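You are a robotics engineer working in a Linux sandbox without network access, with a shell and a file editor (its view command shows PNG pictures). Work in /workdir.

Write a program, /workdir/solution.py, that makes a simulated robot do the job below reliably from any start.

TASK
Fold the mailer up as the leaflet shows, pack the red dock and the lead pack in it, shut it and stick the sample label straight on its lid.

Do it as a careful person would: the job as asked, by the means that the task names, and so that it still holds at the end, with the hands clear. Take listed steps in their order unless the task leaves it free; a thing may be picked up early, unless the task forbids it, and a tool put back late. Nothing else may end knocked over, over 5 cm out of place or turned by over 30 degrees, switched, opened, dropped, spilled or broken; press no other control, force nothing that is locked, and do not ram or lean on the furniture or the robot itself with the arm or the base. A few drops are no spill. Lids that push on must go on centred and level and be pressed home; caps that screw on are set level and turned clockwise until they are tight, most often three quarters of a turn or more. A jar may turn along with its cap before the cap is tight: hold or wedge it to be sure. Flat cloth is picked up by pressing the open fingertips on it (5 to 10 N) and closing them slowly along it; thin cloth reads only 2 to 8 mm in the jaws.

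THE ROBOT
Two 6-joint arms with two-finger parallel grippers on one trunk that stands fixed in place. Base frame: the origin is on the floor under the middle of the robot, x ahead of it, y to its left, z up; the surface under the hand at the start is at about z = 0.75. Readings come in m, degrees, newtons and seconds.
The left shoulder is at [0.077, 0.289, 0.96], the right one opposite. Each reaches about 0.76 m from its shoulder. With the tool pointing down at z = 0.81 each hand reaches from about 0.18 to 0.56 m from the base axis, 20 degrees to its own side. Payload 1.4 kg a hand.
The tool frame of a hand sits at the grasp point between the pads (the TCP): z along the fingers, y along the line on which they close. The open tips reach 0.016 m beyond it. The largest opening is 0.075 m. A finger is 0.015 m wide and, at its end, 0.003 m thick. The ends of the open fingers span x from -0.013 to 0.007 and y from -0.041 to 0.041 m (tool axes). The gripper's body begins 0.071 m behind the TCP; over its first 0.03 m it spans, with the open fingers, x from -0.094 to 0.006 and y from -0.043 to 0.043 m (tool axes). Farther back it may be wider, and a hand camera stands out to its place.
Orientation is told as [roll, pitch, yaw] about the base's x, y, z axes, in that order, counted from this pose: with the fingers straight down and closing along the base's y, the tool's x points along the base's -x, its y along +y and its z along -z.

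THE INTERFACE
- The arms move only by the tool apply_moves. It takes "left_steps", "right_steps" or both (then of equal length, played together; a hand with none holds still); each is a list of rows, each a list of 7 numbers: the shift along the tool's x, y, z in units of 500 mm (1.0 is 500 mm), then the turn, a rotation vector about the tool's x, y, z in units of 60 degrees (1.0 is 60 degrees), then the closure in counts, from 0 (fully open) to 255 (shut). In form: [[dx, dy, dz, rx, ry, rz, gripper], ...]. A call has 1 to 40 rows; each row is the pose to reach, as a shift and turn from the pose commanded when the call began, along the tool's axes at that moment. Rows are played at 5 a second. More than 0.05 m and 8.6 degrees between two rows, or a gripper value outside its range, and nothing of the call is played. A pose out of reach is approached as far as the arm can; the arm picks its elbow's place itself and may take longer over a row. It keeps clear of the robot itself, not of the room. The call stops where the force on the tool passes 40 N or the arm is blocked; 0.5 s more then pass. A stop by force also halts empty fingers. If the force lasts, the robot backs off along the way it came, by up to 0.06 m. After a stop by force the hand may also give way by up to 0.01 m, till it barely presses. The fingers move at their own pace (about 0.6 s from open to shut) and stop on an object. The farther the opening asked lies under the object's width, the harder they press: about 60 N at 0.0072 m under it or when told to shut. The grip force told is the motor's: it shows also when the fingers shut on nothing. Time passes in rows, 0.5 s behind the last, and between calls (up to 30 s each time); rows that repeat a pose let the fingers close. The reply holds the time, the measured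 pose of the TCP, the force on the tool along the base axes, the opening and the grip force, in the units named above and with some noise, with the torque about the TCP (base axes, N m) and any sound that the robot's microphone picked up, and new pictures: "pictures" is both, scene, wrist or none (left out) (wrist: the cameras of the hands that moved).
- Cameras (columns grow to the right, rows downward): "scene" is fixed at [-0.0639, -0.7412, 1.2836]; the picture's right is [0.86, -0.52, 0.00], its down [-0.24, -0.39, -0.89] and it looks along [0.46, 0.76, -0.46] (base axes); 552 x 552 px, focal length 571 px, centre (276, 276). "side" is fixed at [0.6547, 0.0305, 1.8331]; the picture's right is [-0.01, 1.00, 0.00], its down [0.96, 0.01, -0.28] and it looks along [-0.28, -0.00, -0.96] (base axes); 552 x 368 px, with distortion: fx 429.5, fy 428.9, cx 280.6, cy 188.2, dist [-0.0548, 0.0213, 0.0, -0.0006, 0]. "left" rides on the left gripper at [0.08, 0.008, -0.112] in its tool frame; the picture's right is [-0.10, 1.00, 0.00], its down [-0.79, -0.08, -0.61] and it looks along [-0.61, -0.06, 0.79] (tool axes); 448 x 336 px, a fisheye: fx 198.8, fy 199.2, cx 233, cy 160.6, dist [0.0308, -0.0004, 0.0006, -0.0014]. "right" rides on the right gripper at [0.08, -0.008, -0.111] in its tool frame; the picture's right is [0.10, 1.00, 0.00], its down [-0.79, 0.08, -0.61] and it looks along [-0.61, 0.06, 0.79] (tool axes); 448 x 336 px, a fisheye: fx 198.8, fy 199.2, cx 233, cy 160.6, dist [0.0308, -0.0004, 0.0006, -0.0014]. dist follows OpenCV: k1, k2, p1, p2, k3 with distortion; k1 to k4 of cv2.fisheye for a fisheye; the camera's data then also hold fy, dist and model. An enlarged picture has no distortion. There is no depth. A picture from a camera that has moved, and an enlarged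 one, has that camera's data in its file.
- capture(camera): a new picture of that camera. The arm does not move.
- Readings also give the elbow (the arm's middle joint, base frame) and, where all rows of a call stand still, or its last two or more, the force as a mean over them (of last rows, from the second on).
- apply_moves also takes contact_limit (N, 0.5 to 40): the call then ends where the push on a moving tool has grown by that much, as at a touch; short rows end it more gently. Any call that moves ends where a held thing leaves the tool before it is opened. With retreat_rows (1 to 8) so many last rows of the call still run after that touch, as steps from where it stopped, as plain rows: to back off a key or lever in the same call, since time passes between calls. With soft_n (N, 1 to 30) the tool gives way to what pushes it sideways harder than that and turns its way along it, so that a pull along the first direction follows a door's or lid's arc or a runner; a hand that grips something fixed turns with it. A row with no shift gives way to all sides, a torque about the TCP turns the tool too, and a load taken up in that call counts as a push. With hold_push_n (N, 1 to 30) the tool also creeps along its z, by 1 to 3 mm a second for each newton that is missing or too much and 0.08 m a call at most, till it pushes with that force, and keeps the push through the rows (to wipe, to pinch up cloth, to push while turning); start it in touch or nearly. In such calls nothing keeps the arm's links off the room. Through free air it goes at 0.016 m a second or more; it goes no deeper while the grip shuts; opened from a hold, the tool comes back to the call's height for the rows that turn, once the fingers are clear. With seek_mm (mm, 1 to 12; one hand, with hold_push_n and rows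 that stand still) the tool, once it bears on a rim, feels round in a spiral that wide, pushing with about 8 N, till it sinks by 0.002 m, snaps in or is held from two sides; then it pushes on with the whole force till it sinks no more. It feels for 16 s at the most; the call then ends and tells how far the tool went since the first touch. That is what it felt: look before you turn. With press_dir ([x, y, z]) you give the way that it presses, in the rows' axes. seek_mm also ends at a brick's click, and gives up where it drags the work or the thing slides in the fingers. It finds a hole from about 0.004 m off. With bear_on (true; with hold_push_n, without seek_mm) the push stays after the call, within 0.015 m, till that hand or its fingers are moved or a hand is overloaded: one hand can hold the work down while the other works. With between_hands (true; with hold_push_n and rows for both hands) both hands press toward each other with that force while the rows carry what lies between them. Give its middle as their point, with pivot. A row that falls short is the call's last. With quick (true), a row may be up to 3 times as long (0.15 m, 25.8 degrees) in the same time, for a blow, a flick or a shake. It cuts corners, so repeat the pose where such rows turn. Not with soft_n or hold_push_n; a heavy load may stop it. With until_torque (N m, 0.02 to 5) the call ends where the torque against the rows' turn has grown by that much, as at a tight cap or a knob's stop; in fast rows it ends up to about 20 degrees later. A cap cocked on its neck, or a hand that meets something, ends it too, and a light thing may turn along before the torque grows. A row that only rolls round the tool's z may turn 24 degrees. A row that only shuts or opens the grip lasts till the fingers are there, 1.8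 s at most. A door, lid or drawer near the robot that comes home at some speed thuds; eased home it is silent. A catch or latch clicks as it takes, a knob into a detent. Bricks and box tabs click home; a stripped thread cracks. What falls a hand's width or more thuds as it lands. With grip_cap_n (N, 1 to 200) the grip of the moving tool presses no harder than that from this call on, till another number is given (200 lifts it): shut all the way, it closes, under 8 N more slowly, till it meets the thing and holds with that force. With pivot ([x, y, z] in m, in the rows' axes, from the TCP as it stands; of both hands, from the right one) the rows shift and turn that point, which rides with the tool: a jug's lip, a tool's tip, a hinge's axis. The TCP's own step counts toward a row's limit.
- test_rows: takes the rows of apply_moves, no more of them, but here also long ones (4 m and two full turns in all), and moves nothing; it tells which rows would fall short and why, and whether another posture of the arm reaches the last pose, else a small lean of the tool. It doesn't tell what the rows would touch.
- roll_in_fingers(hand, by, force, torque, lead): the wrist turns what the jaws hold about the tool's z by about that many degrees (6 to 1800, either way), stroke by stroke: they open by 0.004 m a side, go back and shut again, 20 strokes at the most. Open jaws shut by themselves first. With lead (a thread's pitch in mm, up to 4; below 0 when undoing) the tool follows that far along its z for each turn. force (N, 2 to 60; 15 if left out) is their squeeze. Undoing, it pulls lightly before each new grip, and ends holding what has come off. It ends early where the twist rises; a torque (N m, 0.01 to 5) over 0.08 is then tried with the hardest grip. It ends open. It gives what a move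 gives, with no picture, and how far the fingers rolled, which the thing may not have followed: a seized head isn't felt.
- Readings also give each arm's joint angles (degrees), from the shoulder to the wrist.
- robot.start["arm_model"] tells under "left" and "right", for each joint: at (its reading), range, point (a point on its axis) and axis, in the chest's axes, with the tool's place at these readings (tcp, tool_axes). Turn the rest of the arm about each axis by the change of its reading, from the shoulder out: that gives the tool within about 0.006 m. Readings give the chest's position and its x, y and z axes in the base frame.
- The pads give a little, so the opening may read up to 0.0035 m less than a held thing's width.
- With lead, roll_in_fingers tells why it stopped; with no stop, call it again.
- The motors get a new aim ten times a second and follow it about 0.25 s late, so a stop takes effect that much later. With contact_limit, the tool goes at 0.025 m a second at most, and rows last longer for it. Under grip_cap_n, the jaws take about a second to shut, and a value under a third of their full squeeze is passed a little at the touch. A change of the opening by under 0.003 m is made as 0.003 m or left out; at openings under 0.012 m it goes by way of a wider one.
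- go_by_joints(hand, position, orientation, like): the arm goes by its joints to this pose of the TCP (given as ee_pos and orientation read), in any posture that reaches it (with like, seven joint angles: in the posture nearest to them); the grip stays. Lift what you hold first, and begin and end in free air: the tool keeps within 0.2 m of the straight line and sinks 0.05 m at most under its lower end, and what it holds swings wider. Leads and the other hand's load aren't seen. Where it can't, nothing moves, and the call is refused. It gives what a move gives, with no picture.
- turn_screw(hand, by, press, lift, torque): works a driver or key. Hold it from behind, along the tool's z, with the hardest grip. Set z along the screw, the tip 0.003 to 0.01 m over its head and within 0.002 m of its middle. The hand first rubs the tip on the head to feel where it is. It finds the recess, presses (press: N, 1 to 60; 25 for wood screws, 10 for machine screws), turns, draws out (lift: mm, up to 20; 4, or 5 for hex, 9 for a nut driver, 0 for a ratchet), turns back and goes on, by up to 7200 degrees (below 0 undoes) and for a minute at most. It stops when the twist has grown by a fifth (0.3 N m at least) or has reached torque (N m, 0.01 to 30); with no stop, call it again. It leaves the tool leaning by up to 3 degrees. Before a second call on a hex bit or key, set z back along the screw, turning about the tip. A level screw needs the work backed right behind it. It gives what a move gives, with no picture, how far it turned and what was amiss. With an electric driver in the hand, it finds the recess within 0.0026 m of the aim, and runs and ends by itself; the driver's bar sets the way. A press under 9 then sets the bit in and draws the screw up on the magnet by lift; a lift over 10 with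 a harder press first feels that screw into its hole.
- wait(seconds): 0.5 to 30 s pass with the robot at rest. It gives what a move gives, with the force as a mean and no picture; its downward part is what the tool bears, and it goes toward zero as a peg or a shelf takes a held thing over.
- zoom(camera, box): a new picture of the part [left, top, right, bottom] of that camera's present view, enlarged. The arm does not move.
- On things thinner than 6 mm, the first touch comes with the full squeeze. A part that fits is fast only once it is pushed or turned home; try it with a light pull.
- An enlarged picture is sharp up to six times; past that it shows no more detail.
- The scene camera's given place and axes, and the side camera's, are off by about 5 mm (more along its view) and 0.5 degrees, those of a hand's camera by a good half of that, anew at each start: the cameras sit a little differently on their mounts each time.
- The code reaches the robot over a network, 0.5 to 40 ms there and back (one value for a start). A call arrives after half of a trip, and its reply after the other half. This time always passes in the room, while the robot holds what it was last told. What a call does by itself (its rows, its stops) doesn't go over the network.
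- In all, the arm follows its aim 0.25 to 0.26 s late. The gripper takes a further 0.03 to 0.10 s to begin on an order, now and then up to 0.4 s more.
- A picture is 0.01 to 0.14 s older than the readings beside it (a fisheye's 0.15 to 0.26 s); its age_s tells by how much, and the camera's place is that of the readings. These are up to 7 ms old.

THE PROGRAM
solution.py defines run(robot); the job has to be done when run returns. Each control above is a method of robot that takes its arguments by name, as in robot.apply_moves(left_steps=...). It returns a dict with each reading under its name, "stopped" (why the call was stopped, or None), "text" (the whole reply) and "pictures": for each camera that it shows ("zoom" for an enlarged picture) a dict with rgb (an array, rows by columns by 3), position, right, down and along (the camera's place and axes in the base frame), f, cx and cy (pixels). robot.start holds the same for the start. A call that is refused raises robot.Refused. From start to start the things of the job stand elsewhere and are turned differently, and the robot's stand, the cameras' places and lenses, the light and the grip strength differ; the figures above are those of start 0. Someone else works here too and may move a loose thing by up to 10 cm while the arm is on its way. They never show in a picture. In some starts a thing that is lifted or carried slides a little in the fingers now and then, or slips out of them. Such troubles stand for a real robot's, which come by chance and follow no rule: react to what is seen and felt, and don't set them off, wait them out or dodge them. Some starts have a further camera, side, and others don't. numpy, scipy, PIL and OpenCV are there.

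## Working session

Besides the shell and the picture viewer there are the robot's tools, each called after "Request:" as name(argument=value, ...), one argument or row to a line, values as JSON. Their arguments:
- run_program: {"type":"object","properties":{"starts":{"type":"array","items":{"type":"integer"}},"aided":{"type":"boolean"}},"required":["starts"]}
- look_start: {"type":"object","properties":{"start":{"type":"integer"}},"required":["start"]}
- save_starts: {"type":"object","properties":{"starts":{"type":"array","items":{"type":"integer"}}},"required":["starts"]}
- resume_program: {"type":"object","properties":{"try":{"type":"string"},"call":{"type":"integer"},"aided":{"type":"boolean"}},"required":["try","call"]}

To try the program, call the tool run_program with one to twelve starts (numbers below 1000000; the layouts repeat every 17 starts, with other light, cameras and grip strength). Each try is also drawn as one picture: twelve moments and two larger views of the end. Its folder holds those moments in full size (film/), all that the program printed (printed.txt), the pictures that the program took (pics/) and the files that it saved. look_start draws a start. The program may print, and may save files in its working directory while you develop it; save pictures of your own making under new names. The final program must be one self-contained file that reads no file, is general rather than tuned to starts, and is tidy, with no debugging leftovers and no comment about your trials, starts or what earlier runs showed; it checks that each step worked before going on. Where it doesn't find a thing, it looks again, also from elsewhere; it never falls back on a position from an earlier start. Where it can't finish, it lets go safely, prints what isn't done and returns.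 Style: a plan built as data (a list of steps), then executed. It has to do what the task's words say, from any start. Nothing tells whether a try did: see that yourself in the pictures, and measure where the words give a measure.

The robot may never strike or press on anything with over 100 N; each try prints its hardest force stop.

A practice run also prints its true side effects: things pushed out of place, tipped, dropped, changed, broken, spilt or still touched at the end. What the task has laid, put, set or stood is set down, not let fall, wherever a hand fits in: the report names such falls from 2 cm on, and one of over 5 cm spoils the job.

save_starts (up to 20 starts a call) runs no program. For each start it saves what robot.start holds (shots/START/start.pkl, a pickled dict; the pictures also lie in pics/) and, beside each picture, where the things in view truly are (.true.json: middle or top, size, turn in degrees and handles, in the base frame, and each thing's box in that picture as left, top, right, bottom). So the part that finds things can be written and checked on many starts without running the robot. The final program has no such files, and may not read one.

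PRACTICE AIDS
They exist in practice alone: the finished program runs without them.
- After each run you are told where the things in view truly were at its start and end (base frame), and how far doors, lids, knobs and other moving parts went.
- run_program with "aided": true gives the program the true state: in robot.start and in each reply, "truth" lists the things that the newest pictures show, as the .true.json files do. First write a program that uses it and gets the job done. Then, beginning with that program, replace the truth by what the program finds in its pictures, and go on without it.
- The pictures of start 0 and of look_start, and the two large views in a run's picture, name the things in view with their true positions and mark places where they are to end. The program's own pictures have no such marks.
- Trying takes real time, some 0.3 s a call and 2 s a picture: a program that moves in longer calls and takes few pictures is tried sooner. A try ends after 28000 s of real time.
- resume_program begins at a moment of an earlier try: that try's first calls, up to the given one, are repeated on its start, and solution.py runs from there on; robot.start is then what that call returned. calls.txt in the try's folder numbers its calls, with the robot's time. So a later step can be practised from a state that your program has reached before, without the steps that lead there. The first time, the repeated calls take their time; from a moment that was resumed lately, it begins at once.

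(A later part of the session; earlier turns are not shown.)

```bash
cd /workdir && cat src/a_geom.py src/b_kin.py src/c_cam.py src/d_blank.py
```

```text
import contextlib
import copy
import re
from collections import Counter, namedtuple

import numpy as np
import cv2
from scipy.ndimage import map_coordinates
from scipy.optimize import least_squares
from scipy.spatial import ConvexHull
from scipy.spatial.transform import Rotation

# ---------------------------------------------------------------- geometry
TABLE_Z = 0.75
DOWN = np.diag([-1.0, 1.0, -1.0])
EX, EY, EZ = np.eye(3)


class Trouble(Exception):
    """A step that could not be done."""


class NoRoom(Trouble):
    """A step that the arms have no room or reach for."""


def rv(v):
    """Rotation matrices of rotation vectors."""
    v = np.array(v, float)
    return Rotation.from_rotvec(v.reshape(-1, 3)).as_matrix().reshape(v.shape + (3,))


def rot(axis, degrees):
    return rv(np.asarray(axis, float) * np.radians(degrees)[..., None])


def log_rot(R):
    return Rotation.from_matrix(R.reshape(-1, 3, 3)).as_rotvec().reshape(R.shape[:-1])


def turned(R, v):
    return (R @ np.asarray(v, float)[..., None])[..., 0]


def pose(R, p):
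    T = np.zeros(np.broadcast_shapes(np.shape(R)[:-2], np.shape(p)[:-1]) + (4, 4))
    T[..., :3, :3], T[..., :3, 3], T[..., 3, 3] = R, p, 1
    return T


def shift(p):
    return pose(np.eye(3), p)


def turn_about(point, axis, degrees):
    R = rot(axis, degrees)
    return pose(R, point - turned(R, point))


def inv(T):
    R = T[..., :3, :3].swapaxes(-1, -2)
    return pose(R, -turned(R, T[..., :3, 3]))


def apply(T, P):
    """Points moved by one pose, or a list of points moved by each of many poses."""
    P = np.asarray(P, float) @ T[..., :3, :3].swapaxes(-1, -2)
    return P + (T[..., None, :3, 3] if P.ndim >= T.ndim > 2 else T[..., :3, 3])


def blend(A, B, t):
    t = np.asarray(t, float)[..., None]
    return pose(A[:3, :3] @ rv(t * log_rot(A[:3, :3].T @ B[:3, :3])), A[:3, 3] + t * (B[:3, 3] - A[:3, 3]))


def gap(A, B):
    """Distance (m) and angle (degrees) between poses."""
    D = inv(A) @ B
    return norm(D[..., :3, 3]), np.degrees(norm(log_rot(D[..., :3, :3])))


def norm(v):
    return np.linalg.norm(v, axis=-1)


def unit(v):
    v = np.asarray(v, float)
    return v / norm(v)[..., None]


def mm(*v):
    return np.array(v, float) / 1000


def wrap(degrees, period=360):
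    return (degrees + period / 2) % period - period / 2


def flat_pose(x, y, yaw, z=TABLE_Z):
    return pose(rot(EZ, yaw), np.stack(np.broadcast_arrays(x, y, z), -1))


def yaw_of(T):
    return np.degrees(np.arctan2(T[..., 1, 0], T[..., 0, 0]))


def tool_axes(roll, pitch, yaw):
    return rot(EZ, yaw) @ rot(EY, pitch) @ rot(EX, roll) @ DOWN


def pointing(fingers, camera):
    """Tool axes with the fingers along one direction and the camera's side toward another."""
    z = unit(fingers)
    y = unit(np.cross(z, camera))
    return np.stack(np.broadcast_arrays(np.cross(y, z), y, z), -1)


def search(cost, size, first=None, count=160, rounds=7, spread=1.0):
    """Lowest cost found by sampling ever closer round the best samples, and where it lies."""
    best = np.zeros(size) if first is None else first
    X = best + spread * RANDOM.standard_normal((3 * count, size))
    for k in range(rounds):
        X[0] = best
        costs = cost(X)
        order = np.argsort(costs)
        best, lowest, parents = X[order[0]], costs[order[0]], X[order[:max(2, 14 - 2 * k)]]
        X = parents[RANDOM.integers(len(parents), size=count)]
        X = X + spread * 0.45 * 0.72 ** k * RANDOM.standard_normal(X.shape) * (RANDOM.random(X.shape) < 0.6)
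    return lowest, best


RANDOM = np.random.default_rng(0)

# ---------------------------------------------------------------- arm model
# A hand's pose has the tool's axes and its origin between the fingertips.
SIDE = {'left': 1, 'right': -1}
JOINT_RANGE = np.radians([[-148, 173], [-88, 118], [22, 175], [-88, 88], [2, 178], [-118, 118]])
FRICTION = np.radians([0.35, 1.1, 0.65, 0.68, 0.8, 0.65])     # how far a joint trails its command
BACKLASH = np.radians([0.19, 0.05, 0.06, 0.1, 0.12, 0.14])
STIFFNESS = np.array([80.0, 80, 80, 10, 10, 10])              # N m per radian
SAG = np.radians([0, 0.1, 0.22, 0.2, 0.5, 0])                 # per N m of gravity load
TIP = shift(mm(1, 0, 16))                                     # from the TCP
OPEN, SHUT = 0.075, 0.0


def arm_chain(s):
    points = np.array([[.06, .3 * s, .9191], [.08, .3 * s, .96], [.08, .3 * s, 1.224],
                       [.02, .3 * s, 1.469], [.02, .3 * s, 1.543], [.02, .3 * s, 1.543]])
    axes = np.array([-s * EZ, EY, EY, EY, -s * EX, EY])
    return points, axes, pose([[1, 0, 0], [0, 0, -s], [0, s, 0]], [.064, .1337 * s, 1.543]) @ TIP


CHAIN = {hand: arm_chain(s) for hand, s in SIDE.items()}


def link_moves(hand, q):
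    """How each link has moved from its place in the stretched arm."""
    points, axes, _ = CHAIN[hand]
    T = turn_about(points, axes, np.degrees(q))
    for j in range(1, 6):
        T[..., j, :, :] = T[..., j - 1, :, :] @ T[..., j, :, :]
    return T


def fk(hand, q):
    return link_moves(hand, q)[..., 5, :, :] @ CHAIN[hand][2]


def ik(hand, T):
    """Joint angles for poses of the hand; out of reach, the elbow passes its range."""
    s, x, z = SIDE[hand], T[..., :3, 0], T[..., :3, 2]
    wrist = T[..., :3, 3] - 0.045 * x - 0.1823 * z - [0.06, 0.3 * s, 0.96]
    heading = np.arctan2(wrist[..., 1], wrist[..., 0])
    ahead = np.stack([np.cos(heading), np.sin(heading), 0 * heading], -1)
    pitch = np.arctan2((z * ahead).sum(-1), z[..., 2]) % (2 * np.pi)
    x0 = ahead * np.cos(pitch)[..., None] - EZ * np.sin(pitch)[..., None]
    r, h = norm(wrist[..., :2]) - 0.02 - 0.074 * np.sin(pitch), wrist[..., 2] - 0.074 * np.cos(pitch)
    upper, fore = 0.264, np.hypot(0.06, 0.245)
    c = (r * r + h * h - upper ** 2 - fore ** 2) / (2 * upper * fore)
    bend = np.arccos(np.clip(c, -1, 1)) - np.maximum(c - 1, 0)
    q2, q3 = np.arctan2(r, h) - np.arctan2(fore * np.sin(bend), upper + fore * np.cos(bend)), bend + np.arctan2(0.06, 0.245)
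    return np.stack([-s * heading, q2, q3, pitch - q2 - q3, np.arccos(np.clip(-s * np.cross(ahead, z)[..., 2], -1, 1)),
                     np.arctan2(-s * (x * np.cross(z, x0)).sum(-1), (x * x0).sum(-1))], -1)


def joint_margin(q):
    """Degrees left to the nearest joint stop."""
    return np.degrees(np.minimum(q - JOINT_RANGE[:, 0], JOINT_RANGE[:, 1] - q).min(-1))


def joint_lines(hand, q):
    T, (points, axes, tool) = link_moves(hand, q), CHAIN[hand]
    return turned(T[..., :3, :3], points) + T[..., :3, 3], turned(T[..., :3, :3], axes), T[..., 5, :, :] @ tool


def gravity_load(hand, q):
    P, A, T = joint_lines(hand, q)
    masses = [(P[..., 1:3, :].mean(-2), 1.2, 2), (P[..., 2:4, :].mean(-2), 1.0, 3),
              (P[..., 4, :] + 0.04 * SIDE[hand] * A[..., 4, :], 0.4, 4), (apply(T, mm(-45, 0, -126)), 0.9, 6)]
    return sum(9.81 * mass * np.cross(centre[..., None, :] - P, A)[..., 2] * (np.arange(6) < n) for centre, mass, n in masses)


def wrench(push):
    """A force, with no torque unless it comes with one."""
    return np.concatenate([push, np.zeros(np.shape(push))], -1)[..., :6]


def give(hand, q, push):
    """How far each joint's command must lead for the fingertips to push with that force (and torque)."""
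    P, A, T = joint_lines(hand, q)
    return turned(np.concatenate([np.cross(A, T[..., None, :3, 3] - P), A], -1), wrench(push)) / STIFFNESS


def beads(a, b, radius, n):
    """A row of balls from a to b: x, y, z and radius, given in mm."""
    return np.linspace([*a, np.ravel(radius)[0]], [*b, np.ravel(radius)[-1]], n) / 1000


# The arm as balls: one finger and the hand in the hand's axes, the links as in the stretched left arm.
FINGER = np.concatenate([beads((3, 1.3, -3), (2, 3, -28), (2.5, 4.5), 4), beads((-3, 1.3, -3), (-13, 3, -28), (2.5, 4.5), 4),
                         beads((-1, 5, -42), (-5, 10, -66), (7, 12), 3), beads((-23, 5, -42), (-62, 10, -68), (7, 12), 4),
                         beads((-82, 11, -83), (-8, 11, -83), 14, 4)])
HAND = np.concatenate([beads((-45, 0, -150), (-45, 0, -125), 34, 2), beads((84, 0, -135), (84, 0, -135), 21, 1),
                       beads((5, 0, -150), (52, 0, -141), 11, 3), beads((-85, 0, -115), (-85, 0, -115), 24, 1)]
                      + [beads((-76, y, -102), (-12, y, -102), 19, 3) for y in (-29, 0, 29)])
LINKS = {4: beads((20, 305, 1543), (20, 270, 1543), 38, 2), 3: beads((-20, 300, 1500), (-45, 300, 1543), 40, 2),
         2: beads((20, 300, 1469), (20, 300, 1224), 42, 7), 1: beads((80, 300, 1224), (80, 300, 1030), 48, 4)}
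RADII = np.concatenate([FINGER, FINGER, HAND, *LINKS.values()])[:, 3]
FROM_TIP = np.r_[-FINGER[:, 2], -FINGER[:, 2], -HAND[:, 2], np.full(sum(map(len, LINKS.values())), 0.2)]


def arm_balls(hand, q, opening):
    """Centres of the arm's balls."""
    T = link_moves(hand, q)
    finger = FINGER[:, :3] + np.asarray(opening, float)[..., None, None] * EY / 2
    tool = T[..., 5, :, :] @ CHAIN[hand][2]
    return np.concatenate([apply(tool, finger), apply(tool, finger * [1, -1, 1]), apply(tool, HAND[:, :3])]
                          + [apply(T[..., j, :, :], balls[:, :3] * [1, SIDE[hand], 1]) for j, balls in LINKS.items()], -2)


# ---------------------------------------------------------------- cameras
class View:
    """One picture with its camera."""

    def __init__(self, data):
        self.rgb = np.asarray(data['rgb'])
        axes = np.array([data['right'], data['down'], data['along']], float).T
        self.told = pose(Rotation.from_matrix(axes).as_matrix(), data['position'])
        self.T = self.told.copy()
        self.f = np.array([data['f'], data.get('fy', data['f'])], float)
        self.c = np.array([data['cx'], data['cy']], float) - 0.5
        self.dist = data.get('dist')
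        self.fisheye = data.get('model') == 'fisheye'
        self.size = np.array(self.rgb.shape[1::-1])
        self.smooth = cv2.GaussianBlur(self.rgb.astype(np.float32), (0, 0), 0.6)

    def project(self, P, T=None):
        T = self.T if T is None else T
        d = (np.asarray(P, float) - T[:3, 3]) @ T[:3, :3]
        xy, z, k = d[..., :2], d[..., 2:], self.dist
        if self.fisheye:
            r = np.linalg.norm(xy, axis=-1, keepdims=True) + 1e-12
            t = np.arctan2(r, z)
            u = np.minimum(t, 1.6) ** 2
            xy = xy / r * t * (1 + u * (k[0] + u * (k[1] + u * (k[2] + u * k[3]))))
        else:
            xy = xy / np.maximum(z, 1e-3)
            if k is not None:
                u = np.minimum((xy ** 2).sum(-1, keepdims=True), 2.0)
                xy = xy * (1 + u * (k[0] + u * (k[1] + u * k[4])))
        return self.c + self.f * xy

    def rays(self, uv):
        """Unit directions, in the camera's axes, of pixels."""
        seen = (np.asarray(uv, float) - self.c) / self.f
        r = np.linalg.norm(seen, axis=-1, keepdims=True) + 1e-12
        t, k = r, self.dist
        for _ in range(6 if k is not None else 0):
            u = np.minimum(t, 1.5) ** 2
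            t = r / (1 + u * (k[0] + u * (k[1] + u * (k[2] + u * k[3] if self.fisheye else k[4]))))
        if not self.fisheye:
            t = np.arctan(t)
        return np.concatenate([seen / r * np.sin(t), np.cos(t)], -1)

    def on_plane(self, uv, z):
        d = self.rays(uv) @ self.T[:3, :3].T
        return self.T[:3, 3] + d * ((z - self.T[2, 3]) / d[..., 2:])

    def inside(self, uv, margin=2):
        ok = ((uv > margin) & (uv < self.size - 1 - margin)).all(-1)
        if self.fisheye:
            ok &= np.linalg.norm(uv - self.size / 2, axis=-1) < 0.47 * self.size[0] - margin
        return ok

    def colours(self, uv):
        shape = uv.shape[:-1]
        at = [uv[..., 1].ravel(), uv[..., 0].ravel()]
        return np.stack([map_coordinates(self.smooth[..., k], at, order=1, mode='nearest') for k in range(3)], -1).reshape(shape + (3,))


def warmth(rgb):
    """About +0.2 on brown card, below 0 on the blue bench, near 0 on greys."""
    return (rgb[..., 0] - rgb[..., 2]) / (rgb.sum(-1) + 30)


def is_card(rgb):
    r, g, b = rgb[..., 0], rgb[..., 1], rgb[..., 2]
    return (warmth(rgb) > 0.08) & (g > 0.6 * r) & (r > g) & (r > 45)


def is_bench(rgb):
    return (warmth(rgb) < -0.06) & (rgb[..., 2] > 0.85 * rgb[..., 1])


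# ---------------------------------------------------------------- the mailer's die-cut (mm)
# Mailer frame: origin under the middle of the floor, x toward the lid, y to the left.
CARD = 0.0016
FLOOR_X, FLOOR_Y, EAR_Y, WING_Y = 51.0, 80.9, 78.4, 72.7
LID_X, TUCK_X, TOP_Y, INNER_Y = 114.6, 214.6, 145.0, 149.6


def both_halves(half):
    return half + [(x, -y) for x, y in half[::-1]]


def die_cut():
    """name: (parent, point on the crease, axis of the fold, outline)."""
    notch = [(-114.6 + 11 * np.cos(a), 11 * np.sin(a)) for a in np.radians([15, 50, 90])]
    ear = [(53, EAR_Y), (53, 121), (57.5, 125.1), (97, 125), (111.5, 100.3), (113, EAR_Y)]
    wing = [(117.3, WING_Y), (118.5, 82), (121.7, 90.4), (127, 99.3), (136.3, 109.5), (147, 119),
            (159.3, 128.1), (189.7, 128.1), (209.7, WING_Y)]
    cut = {
        'floor': (None, (0, 0), EY, both_halves([(-FLOOR_X, FLOOR_Y), (FLOOR_X, FLOOR_Y)])),
        'front': ('floor', (-FLOOR_X, 0), EY, both_halves(notch + [(-LID_X, EAR_Y), (-FLOOR_X, EAR_Y)])),
        'back': ('floor', (FLOOR_X, 0), -EY, both_halves([(FLOOR_X, EAR_Y), (LID_X, EAR_Y)])),
        'lid': ('back', (LID_X, 0), -EY, both_halves([(LID_X, WING_Y), (TUCK_X, WING_Y)])),
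        'tuck': ('lid', (TUCK_X, 0), -EY, both_halves([(TUCK_X, 68.4), (251, 68.4), (259.3, 66.7), (267, 61.2), (271.3, 54), (273, 46)])),
    }
    for name, s in SIDE.items():
        def side(parent, y, outline):
            return parent, (0, s * y), s * EX, [(a, s * b) for a, b in outline]
        cut['front ear ' + name] = side('front', EAR_Y, [(-x, y) for x, y in ear])
        cut['back ear ' + name] = side('back', EAR_Y, ear)
        cut['wing ' + name] = side('lid', WING_Y, wing)
        cut['outer ' + name] = side('floor', FLOOR_Y, [(-52, FLOOR_Y), (-52, TOP_Y), (52, TOP_Y), (52, FLOOR_Y)])
        cut['top ' + name] = side('outer ' + name, TOP_Y, [(-48.5, TOP_Y), (-48.3, INNER_Y), (48.3, INNER_Y), (48.5, TOP_Y)])
        cut['inner ' + name] = side('top ' + name, INNER_Y, [(-48.3, INNER_Y), (-45.3, 211.6), (-10.8, 211.6), (-7.5, 213.4),
                                                             (7.5, 213.4), (10.8, 211.6), (45.3, 211.6), (48.3, INNER_Y)])
    return {name: (parent, np.r_[mm(*at), CARD / 2], axis, np.c_[np.array(outline) / 1000, np.full(len(outline), CARD / 2)])
            for name, (parent, at, axis, outline) in cut.items()}


PANELS = die_cut()


def panel_poses(M, folds):
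    """Where each panel is, as a move of its place in the flat blank."""
    poses = {}
    for name, (parent, at, axis, _) in PANELS.items():
        poses[name] = M @ folds.get(name, np.eye(4)) if parent is None else poses[parent] @ turn_about(at, axis, folds.get(name, 0.0))
    return poses


def blank_mask(step, reach):
    n = int(round(reach / step))
    mask = np.zeros((2 * n + 1, 2 * n + 1), np.uint8)
    for _, _, _, outline in PANELS.values():
        cv2.fillPoly(mask, [np.round((outline[:, 1::-1] / step + n) * 16).astype(np.int32)], 1, shift=4)
    return mask


def edge_samples(outline, spacing):
    """Points along an outline with their directions and outward normals."""
    centre, samples = outline.mean(0), []
    for a, b in zip(outline, np.roll(outline, -1, 0)):
        length = np.linalg.norm(b - a)
        if length > 0.007:
            along = (b - a) / length
            out = np.cross(along, EZ)
            out *= np.sign(out @ (a - centre))
            n = max(1, int(length / spacing))
            samples += [(a + (b - a) * (k + 0.5) / n, along, out) for k in range(n)]
    return np.array(samples).reshape(-1, 3, 3)


def blank_rim():
    samples = np.concatenate([edge_samples(outline, 0.005) for _, _, _, outline in PANELS.values()])
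    beyond = np.round((samples[:, 0, :2] + 0.004 * samples[:, 2, :2]) / 0.001).astype(int) + 300
    return samples[blank_mask(0.001, 0.3)[beyond[:, 0], beyond[:, 1]] == 0]


RIM = blank_rim()


def find_blank(views):
    """Rough pose of the flat blank and how well it matches (1 at best)."""
    step = 0.005
    xs, ys = np.arange(-0.3, 1.2, step), np.arange(-0.9, 0.9, step)
    grid = np.stack(np.meshgrid(xs, ys, [TABLE_Z], indexing='ij'), -1)[:, :, 0]
    total, weight = np.zeros(grid.shape[:2]), np.zeros(grid.shape[:2])
    for view in views:
        uv = view.project(grid)
        rgb, seen = view.colours(uv), view.inside(uv)
        card, bench = is_card(rgb) & seen, is_bench(rgb) & seen
        total += card * 1.0 - bench
        weight += card | bench
    evidence = (total / np.maximum(weight, 1)).astype(np.float32)
    mask = blank_mask(step, 0.32).astype(np.float32)
    around = cv2.dilate(mask, cv2.getStructuringElement(cv2.MORPH_ELLIPSE, (13, 13))) - mask
    pattern, n = (mask / mask.sum() - around / around.sum()) / 2, len(mask) // 2
    best = (-1, None)
    for yaw in range(-120, 121, 3):
        turned = cv2.warpAffine(pattern, cv2.getRotationMatrix2D((n, n), yaw, 1), pattern.shape)
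        _, score, _, (j, i) = cv2.minMaxLoc(cv2.matchTemplate(evidence, turned, cv2.TM_CCORR))
        if score > best[0]:
            best = (score, flat_pose(xs[i + n], ys[j + n], yaw))
    return best[1], best[0]


def camera_from_blank(view, M, searches=(28, 20, 14, 9, 6, 4, 3)):
    """The camera's pose against the flat blank's rim, or None."""
    P, along, out = apply(M, RIM[:, 0]), RIM[:, 1] @ M[:3, :3].T, RIM[:, 2] @ M[:3, :3].T
    T = view.T.copy()
    for reach in searches:
        uv = view.project(P, T)
        normal = unit((view.project(P + 0.001 * along, T) - uv)[:, ::-1] * [-1, 1])
        normal *= np.sign(((view.project(P + 0.001 * out, T) - uv) * normal).sum(1))[:, None]
        s = np.arange(-reach - 3, reach + 3.1, 0.5)
        line = uv[:, None] + normal[:, None] * s[:, None]
        rgb = view.colours(line)
        drop = rgb[:, 5:-7, 0] - rgb[:, 7:-5, 0]
        rim = is_card(rgb[:, :-12]) & is_bench(rgb[:, 12:]) & view.inside(line[:, 6:-6], 4)
        k = np.where(rim, drop, -1).argmax(1)
        i = np.arange(len(k))
        good = rim[i, k] & (k > 0) & (k < drop.shape[1] - 1)
        if good.sum() < 50:
            return None
        i, k, normal = i[good], k[good], normal[good]
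        a, b, c = drop[i, k - 1], drop[i, k], drop[i, k + 1]
        found = uv[i] + normal * (s[k + 6] + 0.5 * np.clip(0.5 * (a - c) / (a - 2 * b + c - 1e-6), -1, 1))[:, None]

        def misfit(x):
            return ((view.project(P[i], T @ pose(rv(x[:3]), x[3:])) - found) * normal).sum(1)
        for _ in range(3):
            r = misfit(np.zeros(6))
            J = np.stack([(misfit(d) - r) / 1e-5 for d in 1e-5 * np.eye(6)], 1)
            w = 1 / (1 + (4 * r / reach) ** 2)
            x = -np.linalg.solve(J.T @ (J * w[:, None]) + np.diag([1e2] * 3 + [1e4] * 3), J.T @ (w * r))
            T = T @ pose(rv(x[:3]), x[3:])
    return T if np.median(np.abs(r)) < 0.5 else None
```

```bash
cd /workdir && cat src/e_room.py src/f_rig.py
```

```text
# ---------------------------------------------------------------- room for the arms
def slab(outline, low, high):
    """The bounding planes of a convex outline that is thick from low to high."""
    corners = cv2.convexHull(np.float32(outline)[:, :2] * 1000)
    corners = cv2.approxPolyDP(corners, 1.5, True)[:, 0] / 1000
    sides = np.insert(ConvexHull(corners).equations, 2, 0, 1)
    return np.r_[np.resize(sides, (8, 4)), [[0, 0, 1, -high], [0, 0, -1, low]]]


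def block(T, length, width, low, high):
    return slab(np.array([[1, 1], [1, -1], [-1, -1], [-1, 1]]) * [length / 2, width / 2], low, high) @ inv(T)


PANEL_SLABS = np.array([slab(outline, 0, CARD) for _, _, _, outline in PANELS.values()])
BODY = {'trunk': block(np.eye(4), 0.31, 0.94, 0.0, 0.925),
        **{hand + ' shoulder': block(shift([0.06, 0.3 * s, 0]), 0.11, 0.1, 0.9, 1.03) for hand, s in SIDE.items()}}
BENCH_CORNER, BENCH_CELL = np.array([0.0, -0.8, TABLE_Z]), 0.008
WANTED = np.clip(0.15 * FROM_TIP, 0.002, 0.015)


def slab_distances(slabs, points):
    d = np.float32(slabs.swapaxes(0, 1).reshape(-1, 4)) @ np.float32(np.insert(points.reshape(-1, 3), 3, 1, 1).T)
    d = d.reshape(10, len(slabs), *points.shape[:-1])
    side, face = d[:8].max(0), d[8:].max(0)
    return np.hypot(np.maximum(side, 0), np.maximum(face, 0)) + np.minimum(np.maximum(side, face), 0)


class Room:
    """The mailer as it was last seen, and what else stands on the bench."""

    def __init__(self):
        self.M, self.folds, self.worked, self.tried = None, {}, {}, Counter()
        self.places, self.things, self.bench = {}, {}, None
        self.clicked, self.packed, self.carried, self.wing_arm = set(), {}, 0, None

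    def free_bench(self, points):
        return map_coordinates(self.bench, np.moveaxis((points - BENCH_CORNER) / BENCH_CELL, -1, 0)[:2], order=1, mode='nearest')

    def crowding(self, balls, folds=None, touching=(), reach=0.03, moves=None):
        """For each arm in a batch: 0 with room to spare, 1 where it touches something, more where it cuts into it.

        The last bit of the fingers may touch what is named in touching. moves shifts the mailer, for each arm anew."""
        names, slabs, near = ['bench', *BODY, *self.things], [], balls[:, :-4]
        d = [near[None, ..., 2] - TABLE_Z - CARD, slab_distances(np.array([*BODY.values(), *self.things.values()]), near)]
        if self.M is not None:
            for k, (name, T) in enumerate(panel_poses(self.M, {**self.folds, **(folds or {})}).items()):
                if T[2, 2] < 0.999 or abs(T[2, 3] - TABLE_Z) > 0.002:
                    names.append(name)
                    slabs.append(PANEL_SLABS[k] @ inv(T))
        if slabs:
            d.append(slab_distances(np.array(slabs), near if moves is None else apply(inv(moves), near)))
        d = np.concatenate(d) - RADII[:-4]
        for k, name in enumerate(names):
            if name in touching:
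                d[k][:, FROM_TIP[:-4] < (0.015 if name == 'bench' else reach)] = 1
        return np.maximum(1 - d.min(0) / WANTED[:-4], 0).max(1)


class Sweep:
    """The space that an arm takes up, as a grid of distances."""
    CELL, FAR = 0.008, 0.075

    def __init__(self, balls):
        balls = np.c_[balls.reshape(-1, 3), np.resize(RADII, balls.size // 3)]
        balls = balls[np.unique(np.round(balls / [0.004, 0.004, 0.004, 0.001]), axis=0, return_index=True)[1]]
        self.corner = balls[:, :3].min(0) - 0.135
        self.grid = np.full(np.ceil((balls[:, :3].max(0) + 0.135 - self.corner) / self.CELL).astype(int), self.FAR, np.float32)
        for *centre, radius in balls:
            at, n = (centre - self.corner) / self.CELL, (radius + self.FAR) / self.CELL
            window = tuple(slice(int(c - n) + 1, int(c + n) + 1) for c in at)
            x, y, z = (np.float32((np.arange(w.start, w.stop) - c) * self.CELL) ** 2 for w, c in zip(window, at))
            np.minimum(self.grid[window], np.sqrt(x[:, None, None] + y[:, None] + z) - np.float32(radius), out=self.grid[window])

    def crowding(self, balls):
        d = map_coordinates(self.grid, np.moveaxis((balls - self.corner) / self.CELL, -1, 0), order=1, cval=self.FAR)
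        return np.maximum(1 - ((d - RADII).min(-1) - 0.006) / 0.02, 0)


def strain(q):
    """0 for joints well inside their range, 1 at a stop."""
    return np.maximum(1 - joint_margin(q) / 12, 0)


# ---------------------------------------------------------------- motion
NO_PUSH = np.zeros(3)
LEANS = rot(unit(RANDOM.standard_normal((1500, 3))), np.linspace(0, 45, 1500))


class Arm:
    """One arm: its readings, its command, and how its true pose differs from what is read."""

    def __init__(self, hand, reading):
        self.hand, self.s = hand, SIDE[hand]
        self.offset, self.lean, self.mount = np.zeros(6), np.zeros(6), np.eye(4)
        self.opening, self.sent_opening, self.at_work, self.load = OPEN, OPEN, False, None
        self.update(reading)
        self.relax()

    def update(self, reading):
        h = self.hand
        self.told = pose(tool_axes(*reading[h + '_orientation']), reading[h + '_ee_pos']) @ TIP
        self.q = ik(h, self.told)
        self.width = reading[h + '_gripper_width']
        self.force = np.array(reading[h + '_contact_force'], float)

    def relax(self):
        """The command has become the measured pose."""
        self.command, self.aim, self.push, self.queue = self.q.copy(), self.q.copy(), NO_PUSH, np.zeros((0, 7))

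    def error(self, q, lean=0.0):
        return self.offset + SAG * gravity_load(self.hand, q) - BACKLASH * lean

    def true_pose(self, q, lean=0.0):
        return fk(self.hand, q + self.error(q, lean))

    @property
    def pose(self):
        return self.true_pose(self.q, self.lean)

    @property
    def goal(self):
        return self.true_pose(self.aim)

    def solve(self, T):
        """Joint readings at which the hand truly is at T."""
        q = ik(self.hand, T)
        return q - self.error(q)

    def within_reach(self, T, margin=8):
        """T, leaned about the fingertips no more than the arm needs, or None."""
        leaned = pose(LEANS @ T[:3, :3], T[:3, 3])
        fine = joint_margin(self.solve(leaned)) > margin
        return leaned[fine.argmax()] if fine.any() else None

    def bodies(self, T=None, opening=None, push=None):
        """The arm's balls where it truly is and where its command lies."""
        T, opening, push = (self.goal, self.opening, self.push) if T is None else (T, opening, push)
        q = self.solve(T)
        return arm_balls(self.hand, np.stack([ik(self.hand, T), q + give(self.hand, q, push)]), opening)

    def commands(self, q, openings, pushes):
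        """The joint command for each step of a way: led by friction and by the push."""
        leans, last = [], self.aim if self.push.any() or len(self.queue) else self.q
        for step in q:
            self.lean = np.clip(self.lean + (step - last) / np.radians(0.2), -1, 1)
            leans.append(self.lean)
            last = step
        self.aim, self.push, self.opening = q[-1], pushes[-1], openings[-1]
        return np.c_[q + (0.85 * FRICTION + BACKLASH) * np.array(leans) + give(self.hand, q, pushes), openings]

    def queued(self, count=0):
        """The last command sent and those that wait, the last one repeated till so many wait."""
        rows = np.r_[[[*self.command, self.sent_opening]], self.queue]
        return rows[np.minimum(np.arange(max(count + 1, len(rows))), len(rows) - 1)]

    def rows(self, count):
        """Takes so many commands off the queue, as rows."""
        commands, self.queue = self.queued(count)[1:count + 1], self.queue[count:]
        D = TIP @ inv(fk(self.hand, self.command)) @ fk(self.hand, commands[:, :6]) @ inv(TIP)
        self.command, self.sent_opening = commands[-1, :6], commands[-1, 6]
        closure = np.clip(255 * (1 - commands[:, 6] / OPEN), 0, 255)
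        return np.c_[D[:, :3, 3] / 0.5, np.degrees(log_rot(D[:, :3, :3])) / 60, closure].tolist()


def resample(values, counts):
    """Each stretch between two rows of values cut into so many steps."""
    return np.concatenate([np.linspace(a, b, n + 1)[1:] for a, b, n in zip(values, values[1:], counts)])


def steps_for(poses, step, turn):
    distance, angle = gap(poses[:-1], poses[1:])
    return np.ceil(np.maximum(np.maximum(distance / step, angle / turn), 1e-6)).astype(int)


class Rig:
    """Both arms, the cameras and the room."""

    def __init__(self, robot):
        self.robot, self.reply, self.room, self.clicks = robot, robot.start, Room(), 0
        self.arms = {hand: Arm(hand, robot.start) for hand in SIDE}
        self.left, self.right = self.arms.values()

    def other(self, arm):
        return self.right if arm is self.left else self.left

    def call(self, name, **arguments):
        reply = getattr(self.robot, name)(**arguments)
        if 'left_ee_pos' in reply:
            for line in reply['text'].split('\n'):  # DEV
                if line and not line.startswith(('t:', 'left_', 'right_', 'chest', 'left joints', 'right joints')):  # DEV
                    log('   !', self.robot.n, line[:170])  # DEV
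            self.reply = reply
            self.clicks += len(re.findall('heard:.*click', reply['text']))
            for arm in self.arms.values():
                arm.update(reply)
        return reply

    def enqueue(self, arm, commands):
        """Queues joint commands in rows that are short enough, as early as the other arm's queue leaves room for them."""
        other, commands = self.other(arm), np.r_[arm.queued()[-1:], commands]
        commands = resample(commands, steps_for(fk(arm.hand, commands[:, :6]) @ inv(TIP), 0.046, 8.2))
        start, theirs = len(arm.queue), other.queue[len(arm.queue):]
        if len(theirs):
            mine, theirs = arm_balls(arm.hand, commands[:, :6], commands[:, 6]), arm_balls(other.hand, theirs[:, :6], theirs[:, 6])
            apart = np.array([(norm(theirs[:, :, None] - balls) - RADII[:, None] - RADII).min((1, 2)) for balls in mine])
            row, their_row = np.nonzero(apart < np.minimum(0.03, apart[:, -1:] - 0.003))
            start += min(max(their_row - row + 3, default=0), len(theirs))
        arm.queue = np.r_[arm.queued(start)[1:], commands]

    def flush(self, **options):
        """Plays all that is queued. Card that gives way between the fingers ends a call and drops both commands, but not the move."""
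        while count := min(40, max(len(arm.queue) for arm in self.arms.values())):
            queues = {arm: arm.queued() for arm in self.arms.values()}
            reply = self.call('apply_moves', **{arm.hand + '_steps': arm.rows(count) for arm in queues if len(arm.queue)}, **options)
            if gave_way := re.search(r'row (\d+).*left the tool', reply['stopped'] or ''):
                for arm in queues:
                    arm.command, arm.queue = arm.q.copy(), arm.queue[:0]
                for arm, queue in queues.items():
                    self.enqueue(arm, queue[min(int(gave_way[1]), len(queue) - 1):])
            elif reply['stopped'] or 'out of reach' in reply['text']:
                self.relax()
                raise Trouble('a move fell short: %s' % (reply['stopped'] or 'out of reach'))

    def relax(self):
        """Sends each hand to where it is, so that its command is known again."""
        for hand, arm in self.arms.items():
            self.call('go_by_joints', hand=hand, position=list(self.reply[hand + '_ee_pos']), orientation=list(self.reply[hand + '_orientation']))
            arm.relax()

    def wait(self, seconds):
        self.flush()
        self.call('wait', seconds=seconds)

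    def move(self, arm, poses, opening=None, push=NO_PUSH, step=0.028, turn=5.0):
        """Queues straight lines through the poses."""
        poses = np.r_[[arm.goal], np.reshape(poses, (-1, 4, 4))]
        extras = np.zeros((len(poses), 7))
        extras[0], extras[1:, 0], extras[1:, 1:] = [arm.opening, *wrench(arm.push)], arm.opening if opening is None else opening, wrench(push)
        change = np.diff(extras, axis=0)
        counts = np.maximum(steps_for(poses, step, turn), np.ceil(np.maximum(norm(change[:, 1:4] / [2.5, 2.5, 5.5]), abs(change[:, 0]) / 0.014))).astype(int)
        q = arm.solve(np.concatenate([blend(A, B, np.arange(1, n + 1) / n) for A, B, n in zip(poses, poses[1:], counts)]))
        if joint_margin(q).min() < 1:
            raise Trouble('the %s hand cannot reach %s' % (arm.hand, np.round(poses[-1, :3, 3], 2)))
        extras = resample(extras, counts)
        self.enqueue(arm, arm.commands(q, extras[:, 0], extras[:, 1:]))

    def travel(self, arm, T, opening=None, touching=()):
        """Queues a curve through free air to T that keeps the arm clear."""
        opening = arm.opening if opening is None else opening
        first, last, others = arm.aim, arm.solve(T), Sweep(self.other(arm).bodies())
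        if joint_margin(last) < 1:
            raise Trouble('the %s hand cannot reach %s' % (arm.hand, np.round(T[:3, 3], 2)))
        scale = np.radians([12, 12, 15, 15, 15, 20])

        def curve(X, t):
            t = t[:, None]
            return first + (last - first) * t + 3 * t * (1 - t) * scale * ((1 - t) * X[:, None, :6] + t * X[:, None, 6:])

        def opening_at(t):
            return arm.opening + (opening - arm.opening) * np.clip(3 * t - 1, 0, 1)

        def tightness(X):
            t = (1 - np.cos(np.linspace(0, np.pi, 22))) / 2
            q = curve(X, t)
            balls = arm_balls(arm.hand, q + arm.error((first + last) / 2), opening_at(t))
            balls = balls.reshape(-1, *balls.shape[2:])
            tight = np.maximum(self.room.crowding(balls, touching=touching), others.crowding(balls)).reshape(len(X), -1)
            tips = balls[:, 0].reshape(len(X), -1, 3)
            away = np.minimum(norm(tips - tips[:, :1]), norm(tips - tips[:, -1:]))
            loose = self.room.crowding(balls - np.clip(0.3 * away, 0, 0.02).reshape(-1, 1, 1) * EZ, touching=touching).reshape(len(X), -1)
            return np.maximum(np.maximum(tight, 0.6 * np.minimum(loose, 1.5)), strain(q))

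        def cost(X):
            tight = tightness(X)
            return (tight ** 2).max(1) + (tight ** 2).mean(1) + 0.01 * (X ** 2).sum(1)
        x = np.zeros(12)
        straight = tightness(x[None])[0]
        if straight.max() > max(0.3, straight[0], straight[-1]) + 0.05:
            x = search(cost, 12, count=24, rounds=6)[1]
            if tightness(x[None]).max() > max(0.92, straight[0] + 0.1):
                raise Trouble('no way for the %s hand to %s' % (arm.hand, np.round(T[:3, 3], 2)))
        t = np.linspace(0, 1, 41)
        distance, angle = gap(*(lambda P: (P[:-1], P[1:]))(fk(arm.hand, curve(x[None], t)[0])))
        length = np.r_[0, np.cumsum(np.maximum(distance / 0.038, angle / 7.0) + 1e-6)]
        n = int(np.ceil(length[-1])) + 1
        even = np.arange(1, n + 1) / n
        t = np.interp(length[-1] * (even - 0.1 * np.sin(2 * np.pi * even) / np.pi), length, t)
        self.enqueue(arm, arm.commands(curve(x[None], t)[0], opening_at(t), np.zeros((n, 3))))

    def free_pose(self, arm, T, others=None):
        """The pose nearest to T in which the arm has room, or None."""
        T = arm.within_reach(T)
        if T is None:
            return None
        others = others or Sweep(self.other(arm).bodies())

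        def poses(X):
            return shift(0.02 * X[..., :3]) @ T @ pose(rv(0.2 * X[..., 3:]), np.zeros(3))

        def tightness(X):
            q = ik(arm.hand, poses(X))
            balls = arm_balls(arm.hand, q, OPEN)
            return np.max([strain(q - arm.offset), self.room.crowding(balls), others.crowding(balls)], 0)
        if tightness(np.zeros((1, 6))) < 0.4:
            return T
        x = search(lambda X: 30 * tightness(X) ** 2 + (X ** 2).sum(1), 6, count=30, rounds=5)[1]
        return poses(x) if tightness(x[None]) < 0.6 else None

    def rise(self, arm, height=0.05):
        """Draws the hand back along its fingers and upward."""
        T = arm.goal
        T = shift(height * unit(EZ - T[:3, 2])) @ T
        leaned = arm.within_reach(T, 3)
        self.move(arm, T if leaned is None else leaned, step=0.015)

    def clear_way(self, arm, bodies):
        """Sends the arm toward its home if it stands where the other one is to go."""
        sweep = Sweep(bodies)
        if sweep.crowding(arm.bodies()).max() > 0:
            T = self.free_pose(arm, home_pose(arm), sweep)
            self.travel(arm, home_pose(arm) if T is None else T)

    def grip(self, arm, opening, **options):
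        self.move(arm, [arm.goal] * 3, opening, arm.push)
        self.flush(**options)

    def calm(self, arm):
        """Queues a rest that is long enough for a sharp picture."""
        self.move(arm, [arm.goal] * 3)

    def settle(self, arm, tolerance=0.0012, tries=3):
        """Nudges each joint until the hand is where it was sent."""
        self.flush()
        for _ in range(tries):
            if gap(arm.pose, arm.goal)[0] < tolerance:
                break
            miss = arm.aim + BACKLASH * arm.lean - arm.q
            onward = miss * arm.lean > 0
            back = ~onward & (np.abs(miss) > np.radians([0.3, 0.15, 0.17, 0.3, 0.4, 0.6]))
            arm.lean = np.where(back, np.sign(miss), arm.lean)
            lead = arm.command + miss * (onward | back) + back * (1.5 * FRICTION + 2 * BACKLASH) * arm.lean
            self.enqueue(arm, [[*lead, arm.opening]])
            self.flush()

    def hand_view(self, arm, box=None):
        """A picture from a hand at rest, placed by the arm's true pose."""
        self.flush()
        if box is None:
            view = View(self.call('capture', camera=arm.hand)['pictures'][arm.hand])
        else:
            view = View(self.call('zoom', camera=arm.hand, box=list(box))['pictures']['zoom'])
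        view.T = arm.pose @ arm.mount @ inv(arm.told) @ view.told
        return view
```

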